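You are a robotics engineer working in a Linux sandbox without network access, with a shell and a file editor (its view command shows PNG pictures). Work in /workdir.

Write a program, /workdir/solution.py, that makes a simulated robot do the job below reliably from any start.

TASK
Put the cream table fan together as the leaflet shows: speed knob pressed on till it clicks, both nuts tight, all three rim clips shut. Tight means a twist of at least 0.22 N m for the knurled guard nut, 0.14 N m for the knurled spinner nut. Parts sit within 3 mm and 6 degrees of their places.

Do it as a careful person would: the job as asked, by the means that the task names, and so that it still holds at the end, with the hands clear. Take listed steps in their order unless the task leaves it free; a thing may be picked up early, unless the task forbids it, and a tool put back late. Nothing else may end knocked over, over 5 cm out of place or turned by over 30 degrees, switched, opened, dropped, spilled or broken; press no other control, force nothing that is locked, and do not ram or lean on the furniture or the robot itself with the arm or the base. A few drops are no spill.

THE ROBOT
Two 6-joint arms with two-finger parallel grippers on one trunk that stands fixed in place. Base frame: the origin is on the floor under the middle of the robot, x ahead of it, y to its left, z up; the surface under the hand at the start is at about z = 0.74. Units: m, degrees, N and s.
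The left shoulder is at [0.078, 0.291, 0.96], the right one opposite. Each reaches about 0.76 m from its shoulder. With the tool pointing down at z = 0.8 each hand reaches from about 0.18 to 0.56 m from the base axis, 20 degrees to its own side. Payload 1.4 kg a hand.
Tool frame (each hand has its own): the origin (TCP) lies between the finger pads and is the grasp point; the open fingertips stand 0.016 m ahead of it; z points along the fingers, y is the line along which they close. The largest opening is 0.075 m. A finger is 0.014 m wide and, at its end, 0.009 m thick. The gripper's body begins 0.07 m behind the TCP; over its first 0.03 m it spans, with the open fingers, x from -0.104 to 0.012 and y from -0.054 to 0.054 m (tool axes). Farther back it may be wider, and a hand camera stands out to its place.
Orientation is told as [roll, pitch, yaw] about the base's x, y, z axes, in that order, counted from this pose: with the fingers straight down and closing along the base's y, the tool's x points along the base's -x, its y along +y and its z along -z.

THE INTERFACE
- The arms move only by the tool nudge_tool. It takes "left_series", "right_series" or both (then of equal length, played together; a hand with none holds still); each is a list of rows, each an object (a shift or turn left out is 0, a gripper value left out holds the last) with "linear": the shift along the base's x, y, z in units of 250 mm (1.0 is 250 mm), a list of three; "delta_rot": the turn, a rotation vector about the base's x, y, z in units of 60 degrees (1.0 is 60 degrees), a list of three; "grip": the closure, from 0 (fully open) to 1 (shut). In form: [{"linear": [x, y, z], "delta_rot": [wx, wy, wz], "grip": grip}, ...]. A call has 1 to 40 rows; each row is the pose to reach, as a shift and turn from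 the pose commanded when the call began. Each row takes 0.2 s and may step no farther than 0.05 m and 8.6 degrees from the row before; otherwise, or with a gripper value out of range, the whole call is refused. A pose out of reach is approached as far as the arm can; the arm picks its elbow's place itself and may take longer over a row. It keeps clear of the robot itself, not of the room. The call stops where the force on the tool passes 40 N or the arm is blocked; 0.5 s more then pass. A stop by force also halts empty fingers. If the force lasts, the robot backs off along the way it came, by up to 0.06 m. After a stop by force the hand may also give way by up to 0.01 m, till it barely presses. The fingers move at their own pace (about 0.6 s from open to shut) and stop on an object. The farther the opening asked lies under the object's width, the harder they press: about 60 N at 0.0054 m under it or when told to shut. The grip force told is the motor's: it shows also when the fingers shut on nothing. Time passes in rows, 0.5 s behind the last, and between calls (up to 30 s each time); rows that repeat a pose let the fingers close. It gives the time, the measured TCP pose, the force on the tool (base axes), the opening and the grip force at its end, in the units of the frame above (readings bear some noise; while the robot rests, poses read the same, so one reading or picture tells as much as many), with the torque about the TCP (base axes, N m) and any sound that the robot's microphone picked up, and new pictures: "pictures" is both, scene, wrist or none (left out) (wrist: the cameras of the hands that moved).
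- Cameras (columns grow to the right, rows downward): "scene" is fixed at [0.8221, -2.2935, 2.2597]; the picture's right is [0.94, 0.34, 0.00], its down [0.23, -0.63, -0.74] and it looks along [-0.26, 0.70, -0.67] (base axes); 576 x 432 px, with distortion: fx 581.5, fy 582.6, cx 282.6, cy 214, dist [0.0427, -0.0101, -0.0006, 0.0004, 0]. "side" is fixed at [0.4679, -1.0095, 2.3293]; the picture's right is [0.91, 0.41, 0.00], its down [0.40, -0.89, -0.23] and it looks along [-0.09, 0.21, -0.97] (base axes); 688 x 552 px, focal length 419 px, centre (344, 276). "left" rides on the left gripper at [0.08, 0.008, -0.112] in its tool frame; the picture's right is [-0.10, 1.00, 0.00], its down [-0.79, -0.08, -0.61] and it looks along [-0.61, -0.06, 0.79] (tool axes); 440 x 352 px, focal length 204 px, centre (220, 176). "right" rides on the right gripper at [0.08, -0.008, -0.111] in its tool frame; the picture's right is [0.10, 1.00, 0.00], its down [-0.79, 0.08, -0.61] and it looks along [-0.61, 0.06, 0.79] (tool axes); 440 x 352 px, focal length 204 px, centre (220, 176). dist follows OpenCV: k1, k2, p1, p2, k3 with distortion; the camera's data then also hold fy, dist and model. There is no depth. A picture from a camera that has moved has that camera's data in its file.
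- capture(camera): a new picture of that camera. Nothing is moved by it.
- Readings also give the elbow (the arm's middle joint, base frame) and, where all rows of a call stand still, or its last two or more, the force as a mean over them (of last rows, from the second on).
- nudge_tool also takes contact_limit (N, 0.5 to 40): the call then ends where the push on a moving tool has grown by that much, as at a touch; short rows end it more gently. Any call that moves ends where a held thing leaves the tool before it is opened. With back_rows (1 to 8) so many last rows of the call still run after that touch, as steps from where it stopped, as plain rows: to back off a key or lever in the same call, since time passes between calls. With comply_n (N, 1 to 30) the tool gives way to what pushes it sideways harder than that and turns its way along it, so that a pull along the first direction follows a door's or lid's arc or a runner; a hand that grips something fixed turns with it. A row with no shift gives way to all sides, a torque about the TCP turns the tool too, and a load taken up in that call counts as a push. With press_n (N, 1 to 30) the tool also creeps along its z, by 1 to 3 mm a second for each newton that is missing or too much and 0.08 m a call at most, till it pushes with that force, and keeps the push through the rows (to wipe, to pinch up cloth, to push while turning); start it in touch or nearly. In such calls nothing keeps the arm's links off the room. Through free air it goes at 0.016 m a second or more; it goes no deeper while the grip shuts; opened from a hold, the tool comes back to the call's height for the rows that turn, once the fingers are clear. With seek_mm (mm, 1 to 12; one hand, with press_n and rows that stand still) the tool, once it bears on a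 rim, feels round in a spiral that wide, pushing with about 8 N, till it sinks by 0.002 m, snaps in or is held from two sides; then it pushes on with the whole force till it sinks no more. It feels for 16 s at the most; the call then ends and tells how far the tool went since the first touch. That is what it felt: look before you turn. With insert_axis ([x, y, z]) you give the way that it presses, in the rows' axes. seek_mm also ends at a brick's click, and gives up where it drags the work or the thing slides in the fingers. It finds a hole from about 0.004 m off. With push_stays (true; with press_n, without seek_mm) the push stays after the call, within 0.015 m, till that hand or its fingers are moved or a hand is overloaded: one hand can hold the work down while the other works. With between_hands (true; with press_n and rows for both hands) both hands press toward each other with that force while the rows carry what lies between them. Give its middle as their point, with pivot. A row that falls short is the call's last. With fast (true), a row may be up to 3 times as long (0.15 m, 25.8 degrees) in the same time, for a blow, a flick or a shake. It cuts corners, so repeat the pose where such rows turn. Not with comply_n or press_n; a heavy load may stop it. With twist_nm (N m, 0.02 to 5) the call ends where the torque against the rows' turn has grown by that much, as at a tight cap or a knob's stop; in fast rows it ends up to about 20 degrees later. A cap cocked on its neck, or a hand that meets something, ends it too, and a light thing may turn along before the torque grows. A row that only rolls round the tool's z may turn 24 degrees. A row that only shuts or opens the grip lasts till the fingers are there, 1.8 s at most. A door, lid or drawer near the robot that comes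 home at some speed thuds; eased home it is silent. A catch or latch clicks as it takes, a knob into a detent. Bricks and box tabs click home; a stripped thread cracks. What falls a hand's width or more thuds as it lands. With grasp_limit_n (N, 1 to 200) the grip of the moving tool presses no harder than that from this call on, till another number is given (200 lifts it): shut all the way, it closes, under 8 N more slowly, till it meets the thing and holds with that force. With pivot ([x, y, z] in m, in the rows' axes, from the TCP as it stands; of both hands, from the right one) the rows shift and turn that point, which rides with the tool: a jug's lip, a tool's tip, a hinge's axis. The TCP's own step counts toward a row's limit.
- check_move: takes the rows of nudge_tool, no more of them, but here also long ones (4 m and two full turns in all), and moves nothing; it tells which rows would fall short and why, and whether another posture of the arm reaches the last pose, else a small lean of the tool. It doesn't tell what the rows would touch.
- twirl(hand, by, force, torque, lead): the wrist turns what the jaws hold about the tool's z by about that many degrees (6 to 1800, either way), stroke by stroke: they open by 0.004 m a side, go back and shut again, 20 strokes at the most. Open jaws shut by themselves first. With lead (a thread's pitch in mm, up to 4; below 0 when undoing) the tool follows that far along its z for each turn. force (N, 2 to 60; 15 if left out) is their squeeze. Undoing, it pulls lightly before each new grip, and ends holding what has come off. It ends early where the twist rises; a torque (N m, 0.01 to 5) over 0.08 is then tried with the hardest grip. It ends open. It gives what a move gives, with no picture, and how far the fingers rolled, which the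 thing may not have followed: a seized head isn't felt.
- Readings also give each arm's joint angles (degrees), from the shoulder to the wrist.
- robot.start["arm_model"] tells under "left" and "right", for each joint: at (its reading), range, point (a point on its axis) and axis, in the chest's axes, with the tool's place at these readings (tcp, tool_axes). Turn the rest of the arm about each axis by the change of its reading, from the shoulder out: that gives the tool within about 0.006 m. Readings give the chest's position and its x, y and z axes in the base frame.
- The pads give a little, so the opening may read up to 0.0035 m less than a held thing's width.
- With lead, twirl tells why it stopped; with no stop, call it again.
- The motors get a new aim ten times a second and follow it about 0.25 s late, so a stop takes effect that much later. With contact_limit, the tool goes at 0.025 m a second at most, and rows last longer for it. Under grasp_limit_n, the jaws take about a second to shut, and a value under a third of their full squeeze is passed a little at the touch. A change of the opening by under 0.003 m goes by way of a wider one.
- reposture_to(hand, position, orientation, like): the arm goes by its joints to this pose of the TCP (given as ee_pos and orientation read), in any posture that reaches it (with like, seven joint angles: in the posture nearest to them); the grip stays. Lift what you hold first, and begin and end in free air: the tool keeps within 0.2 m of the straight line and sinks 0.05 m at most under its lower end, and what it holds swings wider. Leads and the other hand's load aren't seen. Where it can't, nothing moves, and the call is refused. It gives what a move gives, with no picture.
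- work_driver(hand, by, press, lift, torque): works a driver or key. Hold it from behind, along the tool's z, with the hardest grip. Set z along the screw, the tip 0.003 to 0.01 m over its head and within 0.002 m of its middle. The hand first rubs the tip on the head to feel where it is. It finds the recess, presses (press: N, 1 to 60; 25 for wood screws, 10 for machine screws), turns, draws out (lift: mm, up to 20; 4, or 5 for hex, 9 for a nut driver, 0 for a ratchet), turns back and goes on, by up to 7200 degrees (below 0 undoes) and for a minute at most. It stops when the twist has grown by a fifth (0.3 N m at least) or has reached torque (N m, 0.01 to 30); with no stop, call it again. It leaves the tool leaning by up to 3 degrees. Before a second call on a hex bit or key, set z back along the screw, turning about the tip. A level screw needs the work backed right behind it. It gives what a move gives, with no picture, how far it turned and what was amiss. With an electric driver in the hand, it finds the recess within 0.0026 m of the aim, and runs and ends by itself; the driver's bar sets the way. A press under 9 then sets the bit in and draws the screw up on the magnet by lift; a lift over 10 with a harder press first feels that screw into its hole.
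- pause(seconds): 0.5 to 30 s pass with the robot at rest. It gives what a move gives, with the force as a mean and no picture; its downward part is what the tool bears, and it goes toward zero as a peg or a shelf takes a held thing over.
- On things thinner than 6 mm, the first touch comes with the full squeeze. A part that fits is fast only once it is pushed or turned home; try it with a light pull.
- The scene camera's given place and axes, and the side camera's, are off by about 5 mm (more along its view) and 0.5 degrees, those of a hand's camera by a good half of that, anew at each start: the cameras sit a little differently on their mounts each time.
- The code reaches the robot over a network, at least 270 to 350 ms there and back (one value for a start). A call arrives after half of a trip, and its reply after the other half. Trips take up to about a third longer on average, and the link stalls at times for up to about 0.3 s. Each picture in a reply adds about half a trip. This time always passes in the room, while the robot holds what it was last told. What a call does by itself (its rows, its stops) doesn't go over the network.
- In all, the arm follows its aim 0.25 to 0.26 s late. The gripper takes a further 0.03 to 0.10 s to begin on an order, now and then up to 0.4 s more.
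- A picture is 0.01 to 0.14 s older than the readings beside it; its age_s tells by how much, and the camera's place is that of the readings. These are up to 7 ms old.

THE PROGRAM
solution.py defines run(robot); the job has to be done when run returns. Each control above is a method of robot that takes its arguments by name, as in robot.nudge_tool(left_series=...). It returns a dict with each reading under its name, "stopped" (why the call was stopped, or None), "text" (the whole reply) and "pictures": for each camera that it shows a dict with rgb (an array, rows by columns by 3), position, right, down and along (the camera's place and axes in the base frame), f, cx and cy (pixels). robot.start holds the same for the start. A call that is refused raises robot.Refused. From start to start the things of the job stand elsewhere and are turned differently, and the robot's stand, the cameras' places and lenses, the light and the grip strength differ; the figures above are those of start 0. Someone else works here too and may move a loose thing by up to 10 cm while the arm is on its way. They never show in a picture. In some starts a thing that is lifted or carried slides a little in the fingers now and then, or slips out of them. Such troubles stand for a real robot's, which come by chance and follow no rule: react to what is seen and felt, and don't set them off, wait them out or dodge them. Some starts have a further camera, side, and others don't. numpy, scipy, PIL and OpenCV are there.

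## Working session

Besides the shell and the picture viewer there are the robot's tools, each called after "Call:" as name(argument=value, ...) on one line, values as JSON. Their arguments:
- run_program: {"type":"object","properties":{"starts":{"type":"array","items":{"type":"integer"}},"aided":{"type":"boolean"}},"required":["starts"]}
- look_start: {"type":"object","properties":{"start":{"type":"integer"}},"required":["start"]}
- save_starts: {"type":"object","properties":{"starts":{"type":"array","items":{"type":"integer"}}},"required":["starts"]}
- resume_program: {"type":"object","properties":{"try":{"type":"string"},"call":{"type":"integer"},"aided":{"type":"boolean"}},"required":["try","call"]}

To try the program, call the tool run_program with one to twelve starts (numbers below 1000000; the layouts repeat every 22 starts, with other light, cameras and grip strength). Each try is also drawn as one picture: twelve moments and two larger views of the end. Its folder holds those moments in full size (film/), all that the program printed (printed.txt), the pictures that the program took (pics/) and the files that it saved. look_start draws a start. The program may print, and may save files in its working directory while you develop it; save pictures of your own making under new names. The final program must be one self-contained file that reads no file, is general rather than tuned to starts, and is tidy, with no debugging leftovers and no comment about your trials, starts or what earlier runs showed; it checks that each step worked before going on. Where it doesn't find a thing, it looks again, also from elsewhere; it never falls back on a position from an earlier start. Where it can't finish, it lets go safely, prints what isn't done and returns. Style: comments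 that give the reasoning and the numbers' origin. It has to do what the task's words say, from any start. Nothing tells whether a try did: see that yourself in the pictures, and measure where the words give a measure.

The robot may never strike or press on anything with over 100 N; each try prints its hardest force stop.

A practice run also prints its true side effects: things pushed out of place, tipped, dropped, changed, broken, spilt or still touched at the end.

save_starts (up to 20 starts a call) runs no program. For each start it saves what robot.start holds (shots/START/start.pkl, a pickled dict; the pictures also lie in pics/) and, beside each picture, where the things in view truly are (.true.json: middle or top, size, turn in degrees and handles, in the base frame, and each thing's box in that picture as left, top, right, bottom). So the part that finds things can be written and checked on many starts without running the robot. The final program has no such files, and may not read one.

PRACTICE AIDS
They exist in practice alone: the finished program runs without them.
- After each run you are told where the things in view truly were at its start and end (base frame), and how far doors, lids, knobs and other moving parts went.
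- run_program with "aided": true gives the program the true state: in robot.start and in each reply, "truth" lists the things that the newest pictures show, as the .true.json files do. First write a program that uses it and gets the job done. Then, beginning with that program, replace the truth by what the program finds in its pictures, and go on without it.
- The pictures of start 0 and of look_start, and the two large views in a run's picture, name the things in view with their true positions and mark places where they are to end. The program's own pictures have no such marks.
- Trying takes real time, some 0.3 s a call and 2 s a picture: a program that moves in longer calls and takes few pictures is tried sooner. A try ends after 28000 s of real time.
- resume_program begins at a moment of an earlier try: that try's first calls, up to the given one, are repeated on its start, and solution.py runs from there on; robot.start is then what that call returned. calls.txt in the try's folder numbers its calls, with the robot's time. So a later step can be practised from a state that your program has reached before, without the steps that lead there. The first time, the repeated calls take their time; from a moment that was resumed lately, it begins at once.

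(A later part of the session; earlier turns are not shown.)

```bash
cd /workdir; cat src/h_carry.py
```

```text
# ---------------------------------------------------------------- grasping and carrying

TURNS = np.arange(0, 360, 10.0)     # ways round a part from which a hand may come
LEANS = np.arange(0, 56, 5.0)
TIPS = np.tile(FINGER_POINTS[:, 2], 2) > -0.02


def fingertip(lean):
    """The point of the fingertips' end that a leaning hand brings onto a part's axis: near the lower corner."""
    ahead = 0.004 * np.clip(np.asarray(lean, float) / 20, -1, 1)
    return np.stack([ahead, 0 * ahead, 0 * ahead + 0.016], -1)


def pinch(azimuth, lean, low):
    """Tool poses that hold an upright cylinder, with the fingertips' lowest corner `low` over its foot.

    The fingers close along a level line, so the lean does not matter to the part."""
    azimuth, lean = np.broadcast_arrays(np.asarray(azimuth, float), np.asarray(lean, float))
    R, tip = tool(azimuth, lean), fingertip(lean)
    height = low + (0.007 - np.abs(tip[..., 0])) * np.abs(np.sin(np.radians(lean)))
    return height[..., None] * UP - apply(R, tip), R


def nip(point, R):
    """Tool poses whose fingertips reach 4 mm past a point."""
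    return point + 0.001 * UP - 0.012 * R[..., 2], R


def rim_grasps():
    """Tool poses on the rear guard's rim. Its wall slopes by 33 degrees, and so must the pads."""
    side, lean, way = (values.reshape(-1, len(TURNS)) for values in grid([90.0, -90.0], np.arange(-10, 31, 5.0), TURNS))
    slope = about([0, 1, 0], 33.0)
    R = slope @ tool(side, lean)
    p = [0.0868, 0, 0.033] - 0.012 * slope[:, 2] - apply(R, fingertip(lean))
    return apply(spin(way), p), spin(way) @ R, np.abs(lean)


class Grip:
    """How wide a part is between the pads, and how far they open to get round it."""

    def __init__(self, width, play=0.024):
        self.width, self.opening = width, min(OPEN, width + play)

    def fills(self, opening):
        """Whether the fingers' opening is that of the part; the pads give by up to 3.5 mm."""
        return -0.0042 < opening - self.width < 0.004


class Hold(Grip):
    """The ways to hold a part: rows of like grasps, each from all ways round, in the part's frame."""

    def __init__(self, width, low=None, allowed=None):
        super().__init__(width)
        if low is None:
            self.p, self.R, lean = rim_grasps()
        else:
            way, lean = np.meshgrid(TURNS, LEANS)
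            self.p, self.R = pinch(way, lean, low)
        self.cost = 0.003 * lean        # the more upright the hand, the better
        self.shunned = {hand: np.zeros(lean.shape) for hand in HANDS}   # what the grasps lose by failures
        self.allowed = np.ones(len(TURNS), bool) if allowed is None else allowed

    def shun(self, plan):
        """Make a grasp that has failed, and those like it, less likely to be chosen again."""
        rows, ways = np.indices(self.cost.shape)
        apart = np.hypot((rows - plan.row) / 2, wrap(ways - plan.way, len(TURNS)) / 3)
        self.shunned[plan.arm.name] += 0.25 * np.exp(-apart ** 2 / 2)

    def pose(self, row, way):
        return self.p[row, way], self.R[row, way]


class Plan:
    """A carry: the arm, its grasp, the degrees by which the part's goal is turned, and a mark for its ease."""

    GOOD = 1.25     # with 10 degrees left to every joint's limit and 9 mm of room, at both ends

    def __init__(self, mark=0.0, arm=None, row=0, way=0, turned=0.0):
        self.mark, self.arm, self.row, self.way, self.turned = mark, arm, row, way, turned


class Drag:
    """A slide of the propeller: marks for its end and for the whole, the arm and its tool's axes, the
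    spot that is pushed on, the hub's way, and the parts that have to make room first."""

    def __init__(self, mark, gain, arm, spot, hubs, in_the_way):
        self.mark, self.gain, self.arm, self.R = mark, gain, arm, None
        self.spot, self.hubs, self.in_the_way = spot, hubs, in_the_way


def best_of(plans):
    return max([Plan()] + list(plans), key=lambda plan: plan.mark)


def ablest(ends):
    """The arm that has the most ease at a goal."""
    return max(ends, key=lambda arm: ends[arm].clip(0).sum())


def lowest_tip(R):
    """From the TCP to the lowest point of the shut fingertips, for any stack of tool axes."""
    tips = FINGER_POINTS[FINGER_POINTS[:, 2] > 0.01]
    tips = np.r_[tips, tips * [1, -1, 1]] @ inverse(R)
    weight = np.exp(-(tips[..., 2:] - tips[..., 2:].min(-2, keepdims=True)) / 0.001)
    return (tips * weight).sum(-2) / weight.sum(-2)


HOVER = 0.04                                    # over a grasp: clear of all but the tallest part
# Spots on the blades' upper faces: the middle, and for an arm at full stretch one 11 mm from the tip.
BLADE_SPOTS = [spin(blade) @ spot for spot in ([0.056, 0, 0.011], [0.065, 0, 0.012]) for blade in (0, 120, 240)]


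class Carrier(Finder):
    """Finds grasps, picks parts up and sets them down."""

    def __init__(self, robot):
        super().__init__(robot)
        # A finger beside the propeller's hub stands in a gap between blades; the other one then
        # stands over the low half of a blade, which leaves the hub's upper 12 mm to hold.
        by_blades = np.isin((TURNS + 90) % 60, (40, 50))
        self.holds = {self.knob: Hold(0.0266, 0.003), self.nut: Hold(0.0442, 0.003), self.spinner: Hold(0.0302, 0.003),
                      self.propeller: Hold(0.0396, 0.014, by_blades), self.front: Hold(0.0494, 0.045),
                      self.rear: Hold(0.006)}
        self.taken_from = {}        # the spot of the bench from which each part was last picked up, and its turn
        self.last_pick = None       # the hold and the plan of the last pick

    def play(self, arm, p, R, width=None, **options):
        reply = super().play(arm, p, R, width, **options)
        part = self.held(arm)
        if part and ("left the tool" in (reply["stopped"] or "") or not part.grip.fills(arm.width)):
            # The first guess is that it has fallen straight down.
            falls = np.arange(0, 0.6, 0.003)
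            gaps = clearance(self.known_obstacles(arm), part.at(part.outline) - falls[:, None, None] * UP, 0.0)
            part.pose = raised(part.pose, -falls[np.argmax(gaps < 0.003)])
            part.holder, part.strayed, part.dropped = None, True, True
            raise Trouble(f"the {part.name} has slipped out of the fingers")
        if "meet the other arm" in reply["text"]:
            raise Trouble("the arms are in each other's way")
        return reply

    def hand_for(self, part, pose):
        """The tool pose that has a held part at a pose."""
        R = pose[1] @ part.in_hand[1].T
        return pose[0] - apply(R, part.in_hand[0]), R

    # ------------------------------------------------------------ choosing

    def ease(self, arm, poses, lift, width, but, spare=0.006):
        """How easily a hand comes down on poses from a height: 1 is ample, under 0 it has not the room to spare."""
        q, above = arm.solve(*poses), arm.solve(*raised(poses, lift))
        ease = (np.minimum(arm.margin(q), arm.margin(above)) - 5) / 20
        fine = ease > 0
        if fine.any():
            centres, radii = arm_balls(arm, np.array([q[fine], above[fine]]), width)
            centres[0, :, :FINGER_COUNT][:, TIPS, 2] += 2 * spare   # the fingertips are meant to come near the ground
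            room = clearance(self.known_obstacles(arm, but), centres, radii).min(0)
            # The clutter's map is a few mm too fat, but lacks thin wires: a near pass will do, a wide one is better.
            berth = clearance([self.clutter], centres, radii).min(0)
            ease[fine] = np.min([ease[fine], (room - spare) / 0.012, (berth - 0.002) / 0.04], 0)
        return np.minimum(ease, 1)

    def ease_at(self, arm, part, pose, lift=HOVER):
        """The ease of each of a part's grasps, were the part at a pose."""
        hold = self.holds[part]
        return self.ease(arm, compose(pose, (hold.p, hold.R)), lift, hold.opening, [part])

    def pairing(self, arm, part, at_start, at_end, period):
        """The best grasp for both ends of a carry. The goal may be turned by any multiple of the period."""
        hold = self.holds[part]
        shifts = np.arange(0, len(TURNS), int((period or 10) / 10))
        at_end = np.array([np.roll(at_end, -shift, 1) for shift in shifts])
        least = np.minimum(at_start, at_end)
        marks = 1 + least + 0.1 * (at_start + at_end) - hold.cost - hold.shunned[arm.name]
        marks = np.where((least > 0) & hold.allowed, np.maximum(marks, 0.01), 0)
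        shift, row, way = np.unravel_index(marks.argmax(), marks.shape)
        return Plan(marks.max(), arm, row, way, TURNS[shifts[shift]])

    def plan(self, part, pose, ends, period):
        """The best carry from a pose; ends has each arm's ease at the goal."""
        return best_of(self.pairing(arm, part, self.ease_at(arm, part, pose), at_end, period)
                       for arm, at_end in ends.items() if at_end.max() > 0)

    def space(self, part, spots, but=()):
        """How much room a part would have round it at places on the bench."""
        # A small part needs room for the fingers that will fetch it.
        others = [lambda points, t=t: t.distance(points) - 0.015 * t.small
                  for t in self.things if t is not part and t not in but]
        others += [self.clutter]
        room = clearance(others, spots[:, None] + [0.01 * UP, 0.03 * UP], part.radius)
        return np.where(inside(self.area, spots[:, :2], 0.01 - 0.6 * part.radius), room, -1.0)

    # ------------------------------------------------------------ doing

    def pick(self, part, plan):
        self.last_pick = self.holds[part], plan
        self.take_up(plan.arm, part, self.holds[part], self.holds[part].pose(plan.row, plan.way))

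    def take_up(self, arm, part, grip, tool_pose):
        """Grip a part and lift it. The tool's pose is given in the part's frame."""
        grasp = lambda height: raised(compose(part.pose, tool_pose), height)
        self.send(arm, grasp(HOVER), grip.opening)
        self.confirm(part, [self.look(arm)])
        self.line(arm, *grasp(0.008), step=0.008)
        self.confirm(part, [self.look(arm)], 0.002)
        if self.settle(arm, *grasp(0), within=0.0012) > 0.004:
            part.strayed = True
            raise Trouble(f"the fingers do not get round the {part.name}")
        self.grip(arm, 0, on=grip.width)
        if not grip.fills(arm.width):
            part.strayed = True
            raise Trouble(f"the fingers did not get hold of the {part.name}")
        # A part that is on the shaft has to come straight off it.
        on_shaft = self.on_shaft(part.p, 0.03)
        above = grasp(max(TABLE + SHAFT_TOP + 0.01 - part.p[2], 0.015) if on_shaft else HOVER)
        if part.p[2] < TABLE + 0.005 and part.tilt < 5:
            self.taken_from[part] = part.p, part.yaw
        part.holder, part.grip, part.on_fan, part.dropped = arm, grip, None, False
        part.in_hand = relative(arm.pose(), part.pose)
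        if part is not self.rear:       # the fingers have centred it
            part.in_hand[0][1] = -part.in_hand[1][1] @ part.middle
        part.as_gripped, part.as_slid = part.in_hand, None
        self.line(arm, *above, step=0.005 if on_shaft else 0.015)
        self.track_load(arm, [self.look(arm)])

    def let_go(self, arm, width):
        """Open the fingers with the arm gone slack, so that it does not spring."""
        part = self.held(arm)
        self.lean_on(arm)
        if part:
            part.holder = None
        self.grip(arm, width)

    def draw_back(self, arm):
        """Draw the open fingers back along themselves, and a little up."""
        p, R = arm.pose()
        for back in (0.03 * R[:, 2] - 0.012 * UP, 0.03 * R[:, 2], -0.02 * UP):
            if arm.margin(arm.solve(p - back, R)) > 2:
                return self.line(arm, p - back, step=0.015)

    def set_down(self, arm, goal):
        part = self.held(arm)
        self.travel(arm, self.hand_for(part, raised(goal, HOVER)))
        self.line(arm, *self.hand_for(part, raised(goal, 0.005)), step=0.012)
        self.line(arm, *self.hand_for(part, raised(goal, -0.001)), lead=self.lag(arm), step=0.003)
        self.let_go(arm, part.grip.opening)
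        self.place(part, (np.r_[part.p[:2], TABLE], spin(part.yaw)))
        self.draw_back(arm)

    def free_spots(self, part, arm):
        """Where a part can stand on the bench, beginning with the spots that are best for an arm."""
        spots = np.transpose(grid(np.arange(0.2, 0.8, 0.02), np.arange(-0.4, 0.4, 0.02), [TABLE]))
        space = self.space(part, spots)
        spots, space = spots[space > 0.012], space[space > 0.012]
        # A hand has the most freedom about half a metre from its shoulder.
        off = np.abs(norm((spots - arm.shoulder)[:, :2]) - 0.5)
        return spots[np.argsort(off - np.minimum(space, 0.06) + 0.1 * norm(spots - part.p))]

    def put_back(self, arm):
        """Set the held part where it stood, or else on any spot of the bench that its present grasp allows."""
        part = self.held(arm)
        stood, yaw = self.taken_from.get(part, (None, part.yaw))
        for spot in [stood] * (stood is not None) + list(self.free_spots(part, arm)[:150:3]):
            ease = self.ease(arm, self.hand_for(part, (spot, spin(yaw + TURNS))), HOVER, part.grip.opening, [part])
            best = np.argmax(np.minimum(ease, 0.3) - 1e-4 * np.abs(wrap(TURNS)))
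            goal = spot, spin(yaw + TURNS[best])
            if ease[best] > -0.2 and self.go(arm, self.hand_for(part, raised(goal, HOVER))):
                self.set_down(arm, goal)
                part.strayed = True     # it may not have been in the fingers as reckoned
                return
        raise Trouble(f"the {arm.name} hand finds no place for the {part.name}")

    def plan_pick_out(self, part):
        """The ways to take up a small part that has toppled or is hemmed in, and to put it in the open, as upright
        as can be: for each a mark, the arm, the grip, the tool's first axes, the spot and the tool's last axes.

        Let go within 45 degrees of upright, it falls on its foot. Where the hand cannot lean so far, or gets hold of
        its faces only, it leaves the part on its side, or at worst on its head, such that it can go on from there."""
        leans = np.arange(-40, 56, 5.0)
        firsts = tool(*grid(TURNS, leans, [-30.0, 0.0, 30.0]))
        lasts = tool(*np.meshgrid(TURNS, leans, indexing="ij"))
        across = np.abs(part.pose[1][:, 2] @ firsts[:, :, 1].T)
        by_sides, by_faces = Grip(self.holds[part].width, 0.012), Grip(part.height, 0.012)
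        for arm in self.arms:
            spots = self.free_spots(part, arm)[:40:4]
            ends = [self.ease(arm, nip(spot + part.middle, lasts), HOVER, by_sides.opening, [part]) for spot in spots]
            for grip, R in ((by_sides, firsts[across < 0.1]), (by_faces, firsts[across > 0.98])):
                at_start = self.ease(arm, nip(part.at(part.middle), R), HOVER, grip.opening, [part], 0.001)
                best = np.argsort(-at_start)[:min(40, (at_start > 0).sum())]
                for first, (spot, at_end) in product(best, zip(spots, np.minimum(ends, 0.4))):
                    axis = lasts @ (part.pose[1][:, 2] @ R[first])
                    tilt = np.degrees(np.arccos(axis[..., 2].clip(-1, 1)))
                    # With its top ahead, a part is next gripped with the fingers leaning back, else leaning far ahead.
                    onward = np.maximum(at_end[:, :6].max(1), np.roll(at_end[:, -4:].max(1), len(TURNS) // 2))
                    onward = onward[np.round(bearing(axis) / 10).astype(int)]
                    rest = np.select([tilt < 41, onward <= 0, np.abs(tilt - 90) < 26, tilt > 160],
                                     [4 - tilt / 60, 0, 1 + onward, onward])
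                    ease = np.minimum(at_start[first], at_end)
                    marks = (ease + rest) * (ease > 0) * (rest > 0)
                    if marks.max() > 0:
                        yield marks.max(), arm, grip, R[first], spot, lasts.reshape(-1, 3, 3)[marks.argmax()]

    def pick_out(self, part):
        """Put a small part that has toppled or is hemmed in out in the open. How it then lies has to be seen."""
        way = max(self.plan_pick_out(part), key=lambda way: way[0], default=None)
        if way:
            _, arm, grip, first, spot, last = way
            self.take_up(arm, part, grip, relative(part.pose, nip(part.at(part.middle), first)))
            attitude = last @ part.in_hand[1]
            self.set_down(arm, part.on_bench((spot - attitude @ part.middle, attitude)))
        part.strayed = part.dropped = True      # where no hand gets at it, it may have been seen wrongly
        if not way:
            raise Trouble(f"no hand gets at the {part.name}")

    def plan_relay(self, part, worth, reach):
        """A carry to a spot of the bench to which `worth` gives a better mark, and that goal; or None.

        reach: the arm that will most likely take the part on from there."""
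        starts = {arm: self.ease_at(arm, part, part.pose) for arm in self.arms}
        best, goal, tried = Plan(worth(part.pose) + 0.2), None, 0
        for spot in self.free_spots(part, reach):
            first = best_of(self.pairing(arm, part, at_start, self.ease_at(arm, part, (spot, spin(part.yaw))), None)
                            for arm, at_start in starts.items() if at_start.max() > 0)
            if first.mark:
                pose, tried = (spot, spin(part.yaw + first.turned)), tried + 1
                second = worth(pose)
                first.mark = min(first.mark + 0.3, second) + 0.01 * second
                if first.mark > best.mark:
                    best, goal = first, pose
            if best.mark > Plan.GOOD + 0.3 or tried > (25 if goal else 80):
                break
        return goal and (best, goal)

    def relay(self, part, worth, reach):
        """Put a part on a spot of the bench to which `worth` gives a better mark; returns whether there was one."""
        found = self.plan_relay(part, worth, reach)
        if found:
            self.pick(part, found[0])
            self.set_down(found[0].arm, found[1])
        return bool(found)

    def supposing(self, thing, pose, question):
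        """Answer a question as if a thing were at another pose."""
        real, thing.pose = thing.pose, pose
        answer = question()
        thing.pose = real
        return answer

    # ------------------------------------------------------------ with the shut fingertips

    def touches(self, arm, part, point, R=None):
        """Tool axes with which the fingertips might bear on a point of a part, and their ease; upright is liked."""
        if R is None:
            azimuths = self.facing(arm, point) + np.arange(-70, 71, 10.0)
            R = tool(*grid(azimuths, np.arange(10, 71, 4.0), np.arange(-105, 106, 15.0)))
        return R, self.ease(arm, (point - lowest_tip(R), R), 0.025, 0, [part]) * (0.8 - 0.2 * R[:, 2, 2])

    def touch(self, arm, R, part, spot, depth, check):
        """Set the shut fingertips on a spot of a part, and go on by a depth. check: tests a picture on the way."""
        tip = lowest_tip(R)
        self.send(arm, (part.at(spot) - tip + 0.025 * UP, R), 0.0)
        check([self.look(arm)])
        self.line(arm, part.at(spot) - tip + 0.012 * UP, R, step=0.005)
        self.settle(arm, part.at(spot) - tip + 0.005 * UP, R, within=0.0015)
        self.line(arm, part.at(spot) - tip - depth * UP, R, lead=self.lag(arm, push=1.0), step=0.003)

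    def plan_drag(self, worth):
        """How to slide the propeller, by a fingertip on a blade, to where `worth` gives it a better mark; or None."""
        part = self.propeller
        worth_at = lru_cache(None)(lambda x, y: worth(np.array([0.02 * x, 0.02 * y, TABLE])))
        nuts = [nut for nut in (self.nut, self.spinner) if not nut.on_fan]
        least = min(0.008, self.space(part, part.p[None], nuts)[0] - 0.002)
        holds = []
        for spot in BLADE_SPOTS:
            for arm in self.arms:
                R, ease = self.touches(arm, part, part.at(spot))
                some = self.random.permutation(np.flatnonzero(ease > 0.4 * max(ease.max(), 0)))[:200]
                holds += [(spot, arm, R[some], ease[some])] * bool(len(some))
        drags = []
        for way, distance in zip(*grid(np.arange(0, 360, 15.0), np.arange(0.03, 0.22, 0.02))):
            hubs = part.p + np.linspace(0, distance, 9)[:, None] * heading(way)
            if holds and self.space(part, hubs, nuts).min() > least:
                mark = worth_at(*np.round(hubs[-1, :2] / 0.02).astype(int))
                in_the_way = [nut for nut in nuts if self.in_swath(nut, nut.p, hubs)]
                for spot, arm, R, ease in holds:
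                    # The blade rises by 15 degrees anticlockwise, and the push tips it outward by 11.
                    # Down a slope of 17 degrees the fingertip slides off, and the sooner the nearer the tip.
                    askew = np.radians(way - part.yaw - bearing(spot))
                    downhill = 11 * np.cos(askew) - 15 * np.sin(askew)
                    cost = distance + 0.3 * len(in_the_way) + 0.04 * max(downhill - 5, 0) + 0.3 * (norm(spot) > 0.06)
                    drags.append((Drag(mark, mark - cost, arm, spot, hubs, in_the_way), R, ease))
        here = worth_at(*np.round(part.p[:2] / 0.02).astype(int))
        best, best_total = None, -np.inf
        for drag, R, ease in sorted(drags, key=lambda entry: -entry[0].gain):
            if drag.mark > here + 0.05 and drag.gain + 0.6 * ease.max() > best_total + 0.02:
                for tip in drag.hubs[[8, 4]] + part.pose[1] @ drag.spot:
                    ease = np.minimum(ease, self.touches(drag.arm, part, tip, R)[1])
                    R, ease = R[ease > 0], ease[ease > 0]
                if len(ease) and drag.gain + 0.6 * ease.max() > best_total:
                    best, best_total, drag.R = drag, drag.gain + 0.6 * ease.max(), R[ease.argmax()]
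        return best

    def in_swath(self, part, spot, hubs):
        return norm((hubs - spot)[:, :2]).min() < self.propeller.radius + part.radius + 0.012

    def drag(self, drag):
        """Slide the propeller over the bench, and find where it has got to.

        Its friction on the bench acts right under the fingertip, so it does not turn."""
        part, arm = self.propeller, drag.arm
        # The propeller tips till the blade rests on the bench, which takes the fingertip down by 7 mm.
        self.touch(arm, drag.R, part, drag.spot, 0.007, lambda views: self.confirm(part, views))
        self.lean_on(arm, 4.0)
        start, R = arm.pose()
        way = (drag.hubs[-1] - part.p) * [1, 1, 0]
        self.line(arm, start + way + 0.012 * unit(way), R, push=4.0, step=0.008)   # the soft arm trails by 12 mm
        self.lean_on(arm)
        part.pose, part.strayed = (part.p + (arm.pose()[0] - start) * [1, 1, 0], part.pose[1]), True
        self.line(arm, arm.pose()[0] + 0.032 * UP, R, step=0.008)
        if not self.refit(part, [self.look(arm)], [0.006, 0.006, 0.001, 0, 0, 4], FAR):
            self.find_again(part)
```

```bash
cd /workdir; head -300 src/i_build.py
```

```text
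# ---------------------------------------------------------------- putting the fan together

# Where each part's foot belongs, in the fan's frame.
KNOB_SEAT, REAR_SEAT, NUT_SEAT = STEM + 0.001 * UP, FACE * UP, 0.1507 * UP
PROPELLER_SEAT, SPINNER_SEAT, FRONT_SEAT = 0.169 * UP, 0.1945 * UP, 0.181 * UP
PROPELLER_CLEAR = SHAFT_TOP - PROPELLER_SEAT[2] + 0.016
FRONT_CLEAR = SPINNER_SEAT[2] + 0.019 - FRONT_SEAT[2] + 0.012     # over the spinner nut
# A clip is pushed by this point inside the shut fingertips, on an arc of this radius about its hinge.
KNUCKLE, ARC = np.array([0.0, 0.0, 0.010]), 0.0185


class Fitter(Carrier):
    """The leaflet's steps. Each may be run again after a failure, from wherever its part then is."""

    hanging = NO_LEAD   # the lag of the hand that last came down through free air with a part

    def seat_ease(self, part, seat, lift):
        """Each arm's ease at a seat. Leaning by over 40 degrees, a hand neither sees nor holds its part well."""
        too_flat = 24 * np.maximum(self.holds[part].cost - 0.12, 0)
        pose = self.fan.at(seat), self.fan.pose[1]
        return {arm: self.ease_at(arm, part, pose, lift) - too_flat for arm in self.arms}

    def both_views(self, arm, watched):
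        return [self.look(arm)] + ([self.look(self.other(arm))] if watched else [])

    def offset(self, part, seat):
        """How far a part is beside and above its seat."""
        off = relative(self.fan.pose, part.pose)[0] - seat
        return norm(off[:2]), off[2]

    def over(self, part, seat, height):
        """The tool pose that has the held part so high over its seat, which is a pose in the fan's frame."""
        return self.hand_for(part, raised(compose(self.fan.pose, seat), height))

    def bring(self, arm, seat, clear, gap):
        """Carry the held part over its seat at a clear height, and let it hang `gap` over the seat, true to the
        fan as both hands' cameras see the two. Returns whether the other hand found a place to watch from."""
        part = self.held(arm)
        self.travel(arm, self.over(part, seat, clear))
        target = self.fan.at(seat[0]) + gap * UP
        own = unit((target - self.camera(arm, *arm.pose())[0]) * [1, 1, 0])
        # Seen from the side, and 35 degrees from above, which also shows what is inside the guard.
        watched = self.watch(self.other(arm), target, lambda sight: -np.abs(sight @ own) - np.abs(sight[:, 2] + 0.57),
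                             through=[part, self.fan, self.rear])
        self.track_both(arm, watched)
        self.settle(arm, *self.over(part, seat, clear), within=0.0025)
        self.line(arm, *self.over(part, seat, gap), lead=self.lag(arm), step=0.006)
        self.align(arm, seat, gap, watched)
        return watched

    def track_both(self, arm, watched):
        views = self.both_views(arm, watched)
        self.track_fan(views)
        self.track_load(arm, views)

    def align(self, arm, seat, height, watched):
        """Look and correct till the held part hangs plumb over its seat."""
        part = self.held(arm)
        for _ in range(4):
            self.track_both(arm, watched)
            beside, above = self.offset(part, seat[0])
            askew = np.degrees(norm(rotvec(part.pose[1] @ (self.fan.pose[1] @ seat[1]).T)))
            off = max(beside, askew / 1500, abs(above - height) / 5)
            if off > 0.0006:
                self.settle(arm, *self.over(part, seat, height))
            if off < 0.0015:
                break
        self.hanging = self.lag(arm)

    def pushing(self, push):
        """The lead with which a part that is let down bears on its seat with so many N."""
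        return self.hanging[0] - push / STIFFNESS * UP, self.hanging[1]

    def lower(self, arm, seat, entry):
        """Let the held part down on its seat, which it meets at the height `entry`; returns how high it stays.

        From here on the fan guides the part, and correcting would only shove the fan."""
        part = self.held(arm)
        above = lambda: self.offset(part, seat[0])[1]
        if entry > 0.008:
            self.line(arm, *self.over(part, seat, entry - 0.006), lead=self.hanging, step=0.002)
            if above() > entry - 0.002:
                self.feel_in(arm, self.over(part, seat, entry - 0.006), self.hanging)
            if above() > entry - 0.002:
                return above()
        self.line(arm, *self.over(part, seat, 0), lead=self.pushing(1.5), step=0.003)
        if part is self.rear and above() > 0.002:     # it may stand on the pins
            rocked = seat[0], seat[1] @ spin(3 * np.sin(np.linspace(0, 4 * np.pi, 25)))
            self.trace(arm, *self.over(part, rocked, 0), lead=self.pushing(2.0), step=0.003)
        return above()

    def feel_in(self, arm, pose, lead):
        """Circle a part that bears on a rim. The joints' friction swallows the first 3 mm of the circles."""
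        share = np.linspace(0, 1, 40)
        radius = 0.0055 * np.minimum(np.minimum(4 * share, 0.5 + 0.6 * share), 8 * (1 - share))
        circles = pose[0] + radius[:, None] * heading(900 * share)
        self.trace(arm, circles, np.array([pose[1]] * len(circles)), lead=lead, step=0.003)

    def lift_off(self, arm, place, height):
        """Raise the held part from its place, with pulls too light to lift the fan; returns whether it came."""
        part = self.held(arm)
        seat = place, spin(part.yaw - self.fan.yaw) if part.tilt < 10 else relative(self.fan.pose, part.pose)[1]
        while self.offset(part, place)[1] < height - 0.003:
            before = self.offset(part, place)[1]
            self.line(arm, *self.over(part, seat, before + 0.013), lead=self.hanging, step=0.004)
            if self.offset(part, place)[1] < before + 0.003:
                return False
        return True

    def leave(self, arm, width=None):
        """Let go of a part on the fan."""
        part = self.held(arm)
        self.let_go(arm, width or part.grip.opening)
        part.on_fan = relative(self.fan.pose, part.pose)

    def seated(self, part, seat, views, proud=0.0):
        """Whether pictures show a part on its seat, or at most `proud` over it.

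        On its seat it is centred by its fit, so sideways the pictures need only rule out that it lies beside it."""
        self.track_fan(views)
        if not self.refit(part, views, [0.001, 0.001, 0.002, 2, 2, 3], FAR[2:]):
            return False
        beside, above = self.offset(part, seat)
        return beside < 0.004 and above < proud + 0.0022 and part.tilt < 4

    def put_on(self, part, place, period, clear, entry, proud=0.0):
        """Fetch a part and lower it on its place, which it meets at the height `entry`. It may stay `proud` over it."""
        plan = self.fetch(part, self.seat_ease(part, place, clear), period)
        arm, seat = plan.arm, (place, spin(plan.turned))
        watched = self.bring(arm, seat, clear, entry + 0.004)
        for _ in range(3):
            if self.lower(arm, seat, entry) < proud + 0.003:
                break
            if not self.lift_off(arm, place, entry + 0.004):
                self.line(arm, *self.over(part, seat, 0), lead=self.pushing(3.0), step=0.003)
                break
            self.settle(arm, *self.over(part, seat, entry + 0.004), within=0.001)
            self.align(arm, seat, entry + 0.004, watched)
        else:
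            raise Trouble(f"the {part.name} does not go on")
        self.leave(arm)
        self.draw_back(arm)
        if not self.seated(part, place, self.both_views(arm, watched), proud):
            raise Trouble(f"the {part.name} does not sit on its place")

    # ------------------------------------------------------------ knob

    def fit_knob(self):
        """Hang the knob on its stem, then press it home with the fingertips: held, it would be tilted and jam."""
        knob, top = self.knob, self.knob.height * UP
        if not (knob.on_fan and self.offset(knob, KNOB_SEAT)[1] < 0.006):
            self.sounds = ""
            self.put_on(knob, KNOB_SEAT, None, 0.03, STEM_TOP - KNOB_SEAT[2], 0.003)
        ways = []
        for arm in self.arms:
            R, ease = self.touches(arm, knob, knob.at(top))
            R, ease = R[ease > 0], ease[ease > 0]
            # The less the wrist has to be strained, the surer is the push's direction.
            strain = norm(arm.strain(arm.solve(knob.at(top) - lowest_tip(R), R)))
            ways += [(mark, arm, axes) for mark, axes in zip(np.minimum(ease, 0.6) - 40 * strain, R)]
        if not ways:
            raise Trouble("no hand reaches the speed knob")
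        _, arm, R = max(ways, key=lambda way: way[0])
        clicked = lambda: "snap" in self.sounds or "click" in self.sounds
        if not clicked():
            self.touch(arm, R, knob, top, 0.001, self.track_fan)
            for push in (5, 10, 15, 20, 25, 30):
                if not clicked():
                    self.lean_on(arm, push)
            self.lean_on(arm)
            self.line(arm, arm.pose()[0] + 0.025 * UP, R, step=0.008)
            self.seated(knob, KNOB_SEAT, [self.look(arm)])
        if not clicked():
            raise Trouble("the speed knob does not click")

    # ------------------------------------------------------------ rear guard and propeller

    def fit_rear_guard(self):
        if not self.rear.on_fan:
            self.look_ahead()
        self.put_on(self.rear, REAR_SEAT, 180, SHAFT_TOP - FACE + 0.015, BOSS_TOP - FACE)

    def later(self, question):
        """Answer a question about the time when the rear guard will be on the fan."""
        return self.supposing(self.rear, (self.fan.at(REAR_SEAT), self.fan.pose[1]), question)

    def ends(self, part):
        """Each arm's ease in bringing a nut or the front guard to the fan."""
        if part is self.front:
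            return self.later(lambda: self.seat_ease(part, FRONT_SEAT, FRONT_CLEAR))
        return self.later(lambda: self.stroke_ease(part, NUT_SEAT if part is self.nut else SPINNER_SEAT)[1])

    def shift(self, part, taken=lambda spot: False):
        """Move a part whose turn is still to come to where it is better to be had, and off the spots that are taken."""
        ends = self.ends(part)

        def worth(pose):
            return -1.0 if taken(pose[0]) else self.later(lambda: self.plan(part, pose, ends, part.period).mark)

        return self.relay(part, worth, ablest(ends))

    def make_room(self, part, worth, reach):
        """Move a later part off a spot where this one can be handed on; returns whether that was possible."""
        for other in (self.spinner, self.front):
            if other is not part and not other.on_fan:
                found = self.supposing(other, raised(other.pose, -1.0), lambda: self.plan_relay(part, worth, reach))
                if found and self.shift(other, lambda spot: norm(spot - found[1][0]) < part.span + other.span + 0.02):
                    return True
        return False

    def fetch(self, part, ends, period):
        """Pick a part up with a grasp that also works at its goal, first bringing it nearer if need be."""
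        def worth(pose):
            return self.plan(part, pose, ends, period).mark

        for _ in range(4):
            mark = worth(part.pose)
            moved = mark < Plan.GOOD and self.relay(part, worth, ablest(ends))
            if not moved and (mark or not self.make_room(part, worth, ablest(ends))):
                break
        plan = self.plan(part, part.pose, ends, period)
        if not plan.mark:
            if part.small:
                self.pick_out(part)
            raise Trouble(f"no hand could carry the {part.name} to the fan from where it was")
        self.pick(part, plan)
        return plan

    def propeller_marks(self):
        """A mark for where the propeller lies, and a function that gives such a mark for any spot.

        It is that of the carry to the fan; where a hand can at least pick it up and hand it on, it is up to 0.9."""
        part = self.propeller
        ends = self.later(lambda: self.seat_ease(part, PROPELLER_SEAT, PROPELLER_CLEAR))

        def worth(spot, turns=(-1, 0, 1)):      # a drag may turn it a little
            starts = {arm: self.later(lambda: self.ease_at(arm, part, (spot, part.pose[1]))) for arm in self.arms}
            mark = min(best_of(self.pairing(arm, part, np.roll(at_start, turned, 1), ends[arm], None)
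                               for arm, at_start in starts.items()).mark for turned in turns)
            mark = max(mark, 0.9 * max((ease * self.holds[part].allowed).max() for ease in starts.values()))
            # Of spots that are out of reach, the nearer are better.
            return mark or -4 * max(min(norm((spot - arm.shoulder)[:2]) for arm in self.arms) - 0.6, 0)

        return worth(part.p, [0]), worth

    def draw_propeller_near(self):
        """The propeller mostly lies too far away to be gripped by its hub; a blade is nearer."""
        for _ in range(6):
            mark, worth = self.propeller_marks()
            drag = mark < Plan.GOOD and self.plan_drag(worth)
            if not drag or drag.mark < mark + 0.05:
                return
            if not drag.in_the_way:
                self.drag(drag)
            elif not self.shift(drag.in_the_way[0], lambda spot: self.in_swath(drag.in_the_way[0], spot, drag.hubs)):
                return

    def look_ahead(self):
        """The mounted rear guard overhangs the bench: first move the parts to which it would bar the way."""
        for nut in (self.nut, self.spinner):
            if self.later(lambda: max(self.ease_at(arm, nut, nut.pose).max() for arm in self.arms)) < 0.3:
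                self.shift(nut)
        mark, worth = self.propeller_marks()
        if mark < 0.5:
            drag = self.later(lambda: self.plan_drag(worth))
            if not drag or drag.mark < 0.5:
                self.draw_propeller_near()

    def fit_propeller(self):
        if self.propeller.p[2] < TABLE + 0.005:
            self.draw_propeller_near()
        self.put_on(self.propeller, PROPELLER_SEAT, None, PROPELLER_CLEAR, SHAFT_TOP - PROPELLER_SEAT[2])

    # ------------------------------------------------------------ nuts

    def fit_guard_nut(self):
        self.screw_on(self.nut, NUT_SEAT, BOSS_TOP, 0.22)

    def fit_spinner(self):
        self.screw_on(self.spinner, SPINNER_SEAT, SHAFT_TOP, 0.14)

    def stroke_ease(self, nut, place):
        """The longest stroke (degrees) that a hand makes with ease, and each arm's ease for grasps that begin it."""
        above, down = self.seat_ease(nut, place, SHAFT_TOP - place[2] + 0.012), self.seat_ease(nut, place, 0.012)
        for stroke in (100, 80, 60, 40):
            ends = {arm: np.min([above[arm]] + [np.roll(down[arm], k, 1) for k in range(stroke // 10 + 1)], 0)
                    for arm in self.arms}
            if max(ease.max() for ease in ends.values()) > 0.4:
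                break
        return stroke, ends

    def swing(self, arm, degrees, **options):
        """Turn the hand clockwise about the fan's shaft, which is how both threads tighten."""
        p, R = arm.pose()
        turns = spin(np.linspace(0, -degrees, 30)[1:])
        return self.trace(arm, self.fan.p + turns @ (p - self.fan.p), turns @ R, **options)

    def start_nut(self, arm, seat, top, stroke, clear):
```

```bash
cd /workdir; tail -n +301 src/i_build.py
```

```text
        """Set the held nut on its thread and turn it till a light pull shows that the thread has taken it."""
        nut, entry = self.held(arm), top - seat[0][2]
        for _ in range(4):
            self.bring(arm, seat, clear, entry + 0.004)
            self.line(arm, *self.over(nut, seat, entry - 0.004), lead=self.pushing(1.0), step=0.002)
            self.park(self.other(arm))
            self.swing(arm, stroke, lead=(-0.003 * UP, np.eye(3)), swing=5, twist_nm=0.1)
            if not self.lift_off(arm, seat[0], clear):
                return self.lean_on(arm)
        raise Trouble(f"the thread does not take the {nut.name}")

    def regrip(self, arm, nut, row, azimuth, force, lead):
        """Swing the open hand back round a nut on the fan, and grip it there.

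        The joints' friction is the same at each stroke: returns the lead that will make up for it next time."""
        centre = np.r_[self.fan.p[:2], nut.p[2]], np.eye(3)
        now = bearing(arm.pose()[1][:, 1]) - 90
        p, R = compose(centre, pinch(np.linspace(azimuth - wrap(azimuth - now), azimuth, 30)[1:], LEANS[row], 0.0035))
        self.trace(arm, p, R, lead=lead)
        lead = self.lag(arm)
        if norm(arm.pose()[0] - p[-1]) > 0.0018:
            self.settle(arm, p[-1], R[-1], within=0.0015)
        self.grip(arm, 0, force, self.holds[nut].width)
        if not self.holds[nut].fills(arm.width):
            nut.strayed = True
            raise Trouble(f"the fingers did not get hold of the {nut.name}")
        return lead

    def measure_nut(self, arm, nut, place):
        """How high over its seat a nut is on its thread: as the hand's camera shows it, or else as reckoned."""
        views = [self.look(arm)]
        self.track_fan(views)
        self.place(nut, (np.r_[self.fan.p[:2], nut.p[2]], np.eye(3)))
        self.refit(nut, views, [0.0005, 0.0005, 0.002, 1, 1, 0])
        return self.offset(nut, place)[1]

    def screw_on(self, nut, place, top, tight):
        """Run a nut down its thread in strokes, and tighten it to well over `tight` (N m)."""
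        clear, opening = SHAFT_TOP - place[2] + 0.012, self.holds[nut].width + 0.012
        stroke, ends = self.stroke_ease(nut, place)
        if nut.on_fan:
            plan = best_of(self.pairing(arm, nut, ease, ease, 360) for arm, ease in ends.items())
            if not plan.mark:
                raise Trouble(f"no hand can turn the {nut.name}")
            arm, azimuth = plan.arm, self.fan.yaw + TURNS[plan.way]
            grasp = compose((np.r_[self.fan.p[:2], nut.p[2]], np.eye(3)), pinch(azimuth, LEANS[plan.row], 0.0035))
            self.send(arm, raised(grasp, clear - 0.01), opening)
            self.track_fan([self.look(arm)])
            self.line(arm, *grasp, step=0.01)
        else:
            plan = self.fetch(nut, ends, None)
            arm, azimuth = plan.arm, self.fan.yaw + TURNS[plan.way] + plan.turned
            self.start_nut(arm, (place, spin(plan.turned)), top, stroke, clear)
            self.leave(arm, opening)
        # Both threads have a pitch of 1.25 mm, so 10 mm of them take 8 turns.
        snug, lead, above = 0, NO_LEAD, 0.0     # snug: how many strokes on end have stopped on their twist
        for count in range(int(11 * 360 / stroke)):
            if snug or count % 4 == 0:
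                above = self.measure_nut(arm, nut, place)
            if snug and above < 0.0015 * snug:
                self.regrip(arm, nut, plan.row, azimuth, 50, lead)
                # Pushing down keeps the fan from turning along. Slow rows keep the stop from coming late.
                self.lean_on(arm, 4.0)
                reply = self.swing(arm, min(stroke, 50), push=4.0, swing=1.5, twist_nm=1.6 * tight)
                self.let_go(arm, opening)
                if "torque" in (reply["stopped"] or ""):
                    self.draw_back(arm)
                    if self.measure_nut(arm, nut, place) < 0.003:
                        return
                    raise Trouble(f"the {nut.name} has jammed above its seat")
                snug = min(snug, 1)
            else:
                lead = self.regrip(arm, nut, plan.row, azimuth, 20, lead)
                pace = 7 if above > 0.003 else 5
                reply = self.swing(arm, stroke, lead=(-0.0005 * UP, np.eye(3)), swing=pace, twist_nm=0.075)
                snug = snug + 1 if "torque" in (reply["stopped"] or "") else 0
                self.grip(arm, opening)
                self.place(nut, raised(nut.pose, -0.00125 * stroke / 360 * (not snug)))
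        raise Trouble(f"the {nut.name} does not get tight")

    # ------------------------------------------------------------ front guard and clips

    def fit_front_guard(self):
        self.put_on(self.front, FRONT_SEAT, 120, FRONT_CLEAR, 0.006)

    def clip_views(self):
        """Pictures of the clips, from above and as far as can be from outside: the cage then hides the least."""
        views = []
        for arm in self.arms:
            self.park(self.other(arm))
            for clip in CLIP_TURNS:
                hinge, outward = self.front.at(spin(clip) @ HINGE), self.front.pose[1] @ heading(clip)
                if self.watch(arm, hinge, lambda sight: -2 * np.abs(sight[:, 2] + 0.75) - sight @ outward,
                              through=[self.front, self.rear]):
                    views.append(self.look(arm))
        if not (views and self.refit(self.front, views, [0.003, 0.003, 0.001, 1, 1, 0], FAR[2:])):
            raise Trouble("the front guard is not to be seen on the fan")
        self.track_clips(views, 66)
        # The guard sits on the rear one, so the fan is wherever the guard is; its base tells how it is turned.
        seen = self.front.pose
        guess = seen[0] - FRONT_SEAT, self.fan.pose[1]
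        found = fit(self.fan.shape, views, guess, [0.001, 0.001, 0.001, 0, 0, 3], FAR[2:], self.covers(self.fan))
        self.place(self.fan, found.pose if found.support > THERE else guess)
        self.place(self.front, seen)
        return views

    def is_shut(self, clip, views):
        """Whether the views would show a clip's tab if it were open, and do not."""
        (marks,), (pixels,) = tab_marks(views, self.front.pose, [clip], CLIP_ANGLES, self.blue_covers())
        return pixels[-1] > 40 and marks[1:].max() < max(marks[0], TAB_SEEN)

    def turn_front(self, degrees):
        """Turn the front guard on the rim, by its cap."""
        guard, hold = self.front, self.holds[self.front]
        ends = self.seat_ease(guard, FRONT_SEAT, 0.025)
        # The grasp has to work 10 degrees to either side as well.
        plan = best_of(self.pairing(arm, guard, np.roll(ease, 1, 1), np.minimum(ease, np.roll(ease, 2, 1)), 360)
                       for arm, ease in ends.items())
        if not plan.mark:
            raise Trouble("no hand can turn the front guard")
        arm = plan.arm
        grasp = lambda height: raised(compose((guard.p, self.fan.pose[1]), hold.pose(plan.row, plan.way - 1)), height)
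        self.send(arm, grasp(0.025), hold.opening)
        self.line(arm, *grasp(0.005), step=0.01)
        self.settle(arm, *grasp(0), within=0.001)
        self.grip(arm, 0, 20, hold.width)
        self.swing(arm, -degrees, lead=self.lag(arm), swing=2)
        self.let_go(arm, hold.opening)
        self.place(guard, (guard.p, guard.pose[1] @ spin(degrees)))
        self.draw_back(arm)

    def square_front(self):
        """See that the front guard has a clip at the fan's back, as in the leaflet; returns the last pictures."""
        for _ in range(4):
            views = self.clip_views()
            askew = wrap(self.front.yaw - self.fan.yaw, 120)
            if abs(askew) < 2.5:
                return views
            self.turn_front(-askew)
        raise Trouble("the front guard stays turned off its place")

    def on_arc(self, clip, R, angle, radius=ARC):
        """Where the TCP is when the fingertips stand at an angle from straight below a clip's hinge."""
        local = HINGE + radius * about([0, -1, 0], np.asarray(angle, float)) @ -UP
        return self.front.at(local @ spin(clip).T) - apply(R, KNUCKLE)

    def pusher(self, arm, clip):
        """The tool axes with which a hand best pushes a clip shut, and a mark for them."""
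        azimuth, lean, roll = grid(self.facing(arm, self.front.p) + np.arange(-120, 121, 10.0),
                                   np.arange(0, 91, 10.0), np.arange(-90, 91, 45.0))
        R = tool(azimuth, lean, roll)
        dome = self.front.bodies[:-len(CLIP_TURNS)]
        obstacles = self.known_obstacles(arm, [self.front])
        obstacles += [self.clutter, lambda points: self.front.distance(points, dome)]
        margin, room = np.full(len(R), 99.0), np.full(len(R), 1.0)
        for angle, radius in ((150, 0.045), (150, ARC), (90, ARC), (30, ARC), (60, 0.04)):
            q = arm.solve(self.on_arc(clip, R, angle, radius), R)
            margin = np.minimum(margin, arm.margin(q))
            good = (margin > 5) & (room > 0.001)
            centres, radii = arm_balls(arm, q[good], 0)
            behind = np.r_[np.tile(FINGER_POINTS[:, 2], 2) < 0.004, np.ones(len(radii) - FINGER_COUNT, bool)]
            room[good] = np.minimum(room[good], clearance(obstacles, centres[:, behind], radii[behind]))
        inward = unit(-self.front.pose[1] @ heading(clip) - UP)
        marks = 2 + R[:, :, 2] @ inward + 60 * np.minimum(room, 0.012) + np.minimum(margin, 20) / 40
        marks = (marks - 0.001 * np.abs(roll)) * ((margin > 5) & (room > 0.001))
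        return marks.max(), arm, R[marks.argmax()]

    def push_clip(self, clip, last):
        """Swing a clip down with the shut fingertips, to the angle `last`. It takes 1 to 2 N."""
        mark, arm, R = max((self.pusher(arm, clip) for arm in self.arms), key=lambda way: way[0])
        if not mark:
            raise Trouble("no hand reaches one of the clips")
        self.send(arm, (self.on_arc(clip, R, 150, 0.045), R), 0.0)
        views = [self.look(arm)]    # the last push may have turned the guard
        if self.refit(self.front, views, [0.0015, 0.0015, 0.0007, 0, 0, 0]):
            self.track_clips(views, 12)
        self.line(arm, self.on_arc(clip, R, 150, 0.025), R, step=0.01)
        self.settle(arm, self.on_arc(clip, R, 150), R, within=0.001)
        lead = self.lag(arm)
        for angles in np.array_split(np.linspace(150, last, 25)[1:], 4):
            self.trace(arm, self.on_arc(clip, R, angles), np.array([R] * len(angles)), lead=lead, step=0.003)
        self.line(arm, self.on_arc(clip, R, 60, 0.04), R, step=0.01)

    def shut_clips(self):
        self.square_front()
        open_clips = CLIP_TURNS
        for last in (25, 20, 15, 15):
            for clip in open_clips:
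                self.push_clip(clip, last)
            views = self.square_front()
            open_clips = [clip for clip in CLIP_TURNS if not self.is_shut(clip, views)]
            if not open_clips:
                return
        raise Trouble("a clip stays open")

    # ------------------------------------------------------------ failures

    def clear_hands(self):
        """Put back what a hand still holds, or leave it on the fan if it is fast there, and park both."""
        for arm in self.arms:
            part = self.held(arm)
            if part:
                self.park(self.other(arm))
            if part and norm((part.p - self.fan.at(STEM if part is self.knob else UP))[:2]) < 0.01:
                place = relative(self.fan.pose, part.pose)[0]
                if not self.lift_off(arm, place, (STEM_TOP + 0.01 if part is self.knob else 0.225) - place[2]):
                    self.leave(arm)
                    self.draw_back(arm)
        for arm in sorted(self.arms, key=lambda arm: self.held(arm) is not None):
            if self.held(arm):
                self.put_back(arm)
            elif 0.002 < arm.width and arm.gripping:
                self.let_go(arm, min(OPEN, arm.width + 0.02))
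                self.draw_back(arm)
            self.park(arm)
            # After a stop at speed the robot's aim is not where the hand was read. At rest here it is, to 3 mm.
            if norm(arm.aim[0] - arm.read[0]) > 0.006:
                arm.aim = arm.read

    def recover(self, thing):
        """Find a thing if it has strayed, and set it on its foot if it has toppled."""
        for _ in range(5):
            if thing.strayed:
                self.find_again(thing)
            if thing.tilt < 45 or not thing.small:
                return
            self.pick_out(thing)
        raise Trouble(f"the {thing.name} does not stay upright")

    def persist(self, step, tries=9):
        """Do a step; after a failure clear the hands, find what has strayed, and do it again."""
        for attempt in range(tries):
            try:
                if attempt:
                    self.clear_hands()
                for thing in self.things:
                    self.recover(thing)
                return step()
            except Trouble as why:
                print(f"{step.__name__}: {why}")
                trouble = why
                if self.last_pick:
                    self.last_pick[0].shun(self.last_pick[1])
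                for arm in self.arms:       # better a shaky reach than none
                    arm.reserve *= 0.5 if attempt > 2 else 1
        raise trouble


def run(robot):
    fitter = Fitter(robot)
    steps = [("the speed knob", fitter.fit_knob), ("the rear guard", fitter.fit_rear_guard),
             ("the guard nut", fitter.fit_guard_nut), ("the propeller", fitter.fit_propeller),
             ("the spinner nut", fitter.fit_spinner), ("the front guard", fitter.fit_front_guard),
             ("the rim clips", fitter.shut_clips)]
    try:
        fitter.take_stock()
        while steps:
            fitter.persist(steps[0][1])
            steps.pop(0)
        print("The fan is put together.")
    except Trouble as why:
        print(f"Giving up: {why}. Not done: {', '.join(name for name, _ in steps)}.")
    for _ in range(3):
        try:
            return fitter.clear_hands()
        except Trouble as why:
            print(f"Clearing the hands: {why}")
```

```bash
cd /workdir; sleep 420; pgrep -f dry2.py; tail -n 30 /tmp/dryA.txt /tmp/dryB.txt
```

```text
12876
==> /tmp/dryA.txt <==
034_start22  spe:r1.8/35 press:r9 rea:r2.2/5 s100 gua:l1.6/30 DRAG:l49@150,dn1,m2.1 pro:l2.1/35 s100 spi:l1.7/40 fro:l2.1/35 cl4.1 cr4.1 cl3.9 | 234 calls 69 pics 46s
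034_start1  spe:r1.8/35 press:r18 s100 gua:l1.6/30> rea:r2.2/0 s100 gua:r1.6/25 DRAG:l50@-135,dn-7,m2.1 pro:r2.1/35 s100 spi:r1.8/40 fro:r2.1/30 cl4.1 cr4.1 cl3.8 | 255 calls 72 pics 44s
034_start134  spe:l1.5/40 press:r10 rea:r2.2/0 s100 gua:l1.5/30 DRAG:r70@-105,dn10,m2.1 pro:r2.1/40 s100 spi:l1.8/40 fro:l2.1/35 cr4.1 cr4.1 cl4.0 | 230 calls 69 pics 42s
034_start135  spe:l1.6/0> spe:r1.6/35 press:r10 s100 gua:l1.5/40> DRAG:l110@135,dn-3,m0.6 DRAG:l29@165,dn-12,m1.3 rea:r2.2/0 s100 gua:r1.5/40 pro:r1.3/40 s100 spi:r1.8/40 fro:r2.1/40 cr4.1 cr3.9 cl3.3 | 278 calls 77 pics 47s
038_start158  spe:r1.8/35 press:r17 rea:r2.2/0 s100 gua:l1.5/40 DRAG:r70@-90,dn6,m2.1 pro:r2.1/40 s100 spi:r1.8/35 fro:r2.1/40 cl3.6 cl4.1 cr4.1 | 238 calls 69 pics 36s
034_start137  spe:l1.8/40 press:r10 rea:r2.2/0 s100 gua:l1.6/30 pro:r1.4/45 s100 spi:l1.8/35 fro:l2.1/35 cl4.1 cr4.1 cl4.0 | 220 calls 67 pics 38s
034_start138  spe:r1.8/35 press:r17 rea:r2.2/0 s100 gua:l1.6/30 DRAG:r50@-105,dn10,m2.1 pro:r2.1/40 s100 spi:l1.8/40 fro:l2.1/35 cl4.1 cr4.1 cl3.8 | 230 calls 69 pics 37s
034_start139  spe:r1.8/35 press:r9 rea:r2.2/0 s100 gua:r1.6/30 DRAG:r69@-149,dn-11,m2.1 pro:r2.1/35 s100 spi:r1.8/30 fro:r2.1/35 cl4.1 cr4.0 cl3.8 | 244 calls 69 pics 32s
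034_start140  spe:r1.5/45 press:r13 s100 gua:l1.6/25> rea:r2.2/0 s100 gua:r1.6/25 DRAG:r130@-120,dn5,m2.1 pro:r2.1/35 s100 spi:r1.8/40 fro:r2.1/35 cl4.1 cr4.1 cl3.6 | 255 calls 72 pics 36s
034_start31  spe:l1.3/45 press:r13 rea:r2.2/0 s100 gua:r1.5/35 DRAG:r110@-120,dn16,m2.1 pro:r2.1/40 s100 spi:l1.6/35> spi:r1.6/30 fro:r2.1/35 cr4.1 cr4.1 cl3.6 | 248 calls 72 pics 36s
038_start164  spe:l1.5/40 press:l21 rea:r2.2/0 s100 gua:l1.4/40 DRAG:l90@150,dn-10,m2.1 pro:l2.1/35 s100 spi:r1.8/35 fro:r2.1/30 cl4.1 cr4.1 cr2.8 | 234 calls 69 pics 32s

==> /tmp/dryB.txt <==
038_start165  spe:r1.3/45 press:r10 rea:r2.2/0 s100 gua:l1.6/30> gua:r1.6/25 DRAG:r110@-105,dn9,m2.1 pro:r2.1/40 s100 spi:l1.5/45 fro:r2.1/35 cl4.1 cr4.1 cl3.8 | 257 calls 72 pics 45s
034_start144  spe:l1.8/40 press:r18 rea:r2.2/0 s100 gua:l1.6/0> gua:r1.5/35 DRAG:r130@-105,dn9,m2.1 pro:r2.1/40 s100 spi:l1.8/0> spi:r1.7/35 fro:r2.1/35 cl4.1 cr4.1 cl3.4 | 260 calls 75 pics 43s
038_start167  spe:l1.6/20> spe:r1.8/35 press:r9 rea:r2.2/0 s100 gua:r1.5/35> gua:r1.6/25 DRAG:r190@-105,dn13,m2.1 pro:r2.1/30 s100 spi:r1.4/45> spi:r1.8/35 fro:r2.1/35 cl4.1 cr3.8 cl3.9 | 283 calls 78 pics 59s
038_start168  spe:l1.8/40 press:r9 rea:r2.2/0 s100 gua:l1.5/35 DRAG:l30@-150,dn-12,m2.1 pro:r2.1/40 s100 spi:r1.8/30 fro:r2.1/30 cl4.1 cr4.1 cl3.8 | 234 calls 69 pics 36s
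038_start169  spe:r1.8/35 press:r10 rea:r2.2/0 s100 gua:l1.6/30 pro:r1.3/45 s100 spi:l1.8/35 fro:l2.1/35 cl4.1 cr4.1 cl3.9 | 225 calls 67 pics 29s
038_start170  spe:r1.8/35 press:r10 s100 spi:l1.8/20> rea:r2.2/0 s100 gua:l1.5/35 DRAG:r69@-105,dn10,m2.1 pro:r2.1/40 s100 spi:l1.8/40 fro:l2.1/35 cl4.1 cr4.1 cl3.8 | 251 calls 72 pics 47s
038_start171  spe:r1.5/35 press:r9 rea:r2.2/0 s100 gua:r1.6/45> gua:r1.6/30 s100 spi:r1.7/40> DRAG:l90@150,dn-10,m2.0 pro:r2.1/35 s100 spi:r1.8/40 fro:r2.1/35 cr4.1 cr4.0 cl3.6 | 264 calls 75 pics 44s
038_start128  spe:r1.8/40 press:r10 rea:r2.2/0 s100 gua:r1.6/45> gua:r1.6/30 DRAG:r110@-105,dn10,m1.3 DRAG:r50@-135,dn-15,m2.1 pro:r2.1/40 s100 spi:r1.8/40 fro:r2.1/35 cr4.1 cr3.9 cl3.7 | 261 calls 74 pics 34s
038_start173  spe:l1.8/35 press:r18 rea:r2.2/0 s100 gua:l1.5/35 pro:l1.8/40 s100 spi:r1.8/35 fro:r2.1/35 cl4.1 cr4.1 cl3.6 | 222 calls 67 pics 30s
038_start174  spe:l1.8/40> spe:r1.7/40 press:r9 rea:r1.5/25 s100 gua:l1.6/40> gua:r1.6/30 DRAG:r110@-105,dn9,m2.1 pro:r2.1/40 s100 spi:l1.6/40> spi:r1.6/25 fro:r2.1/30 cr4.1 cr4.0 cl3.8 | 280 calls 78 pics 42s
```

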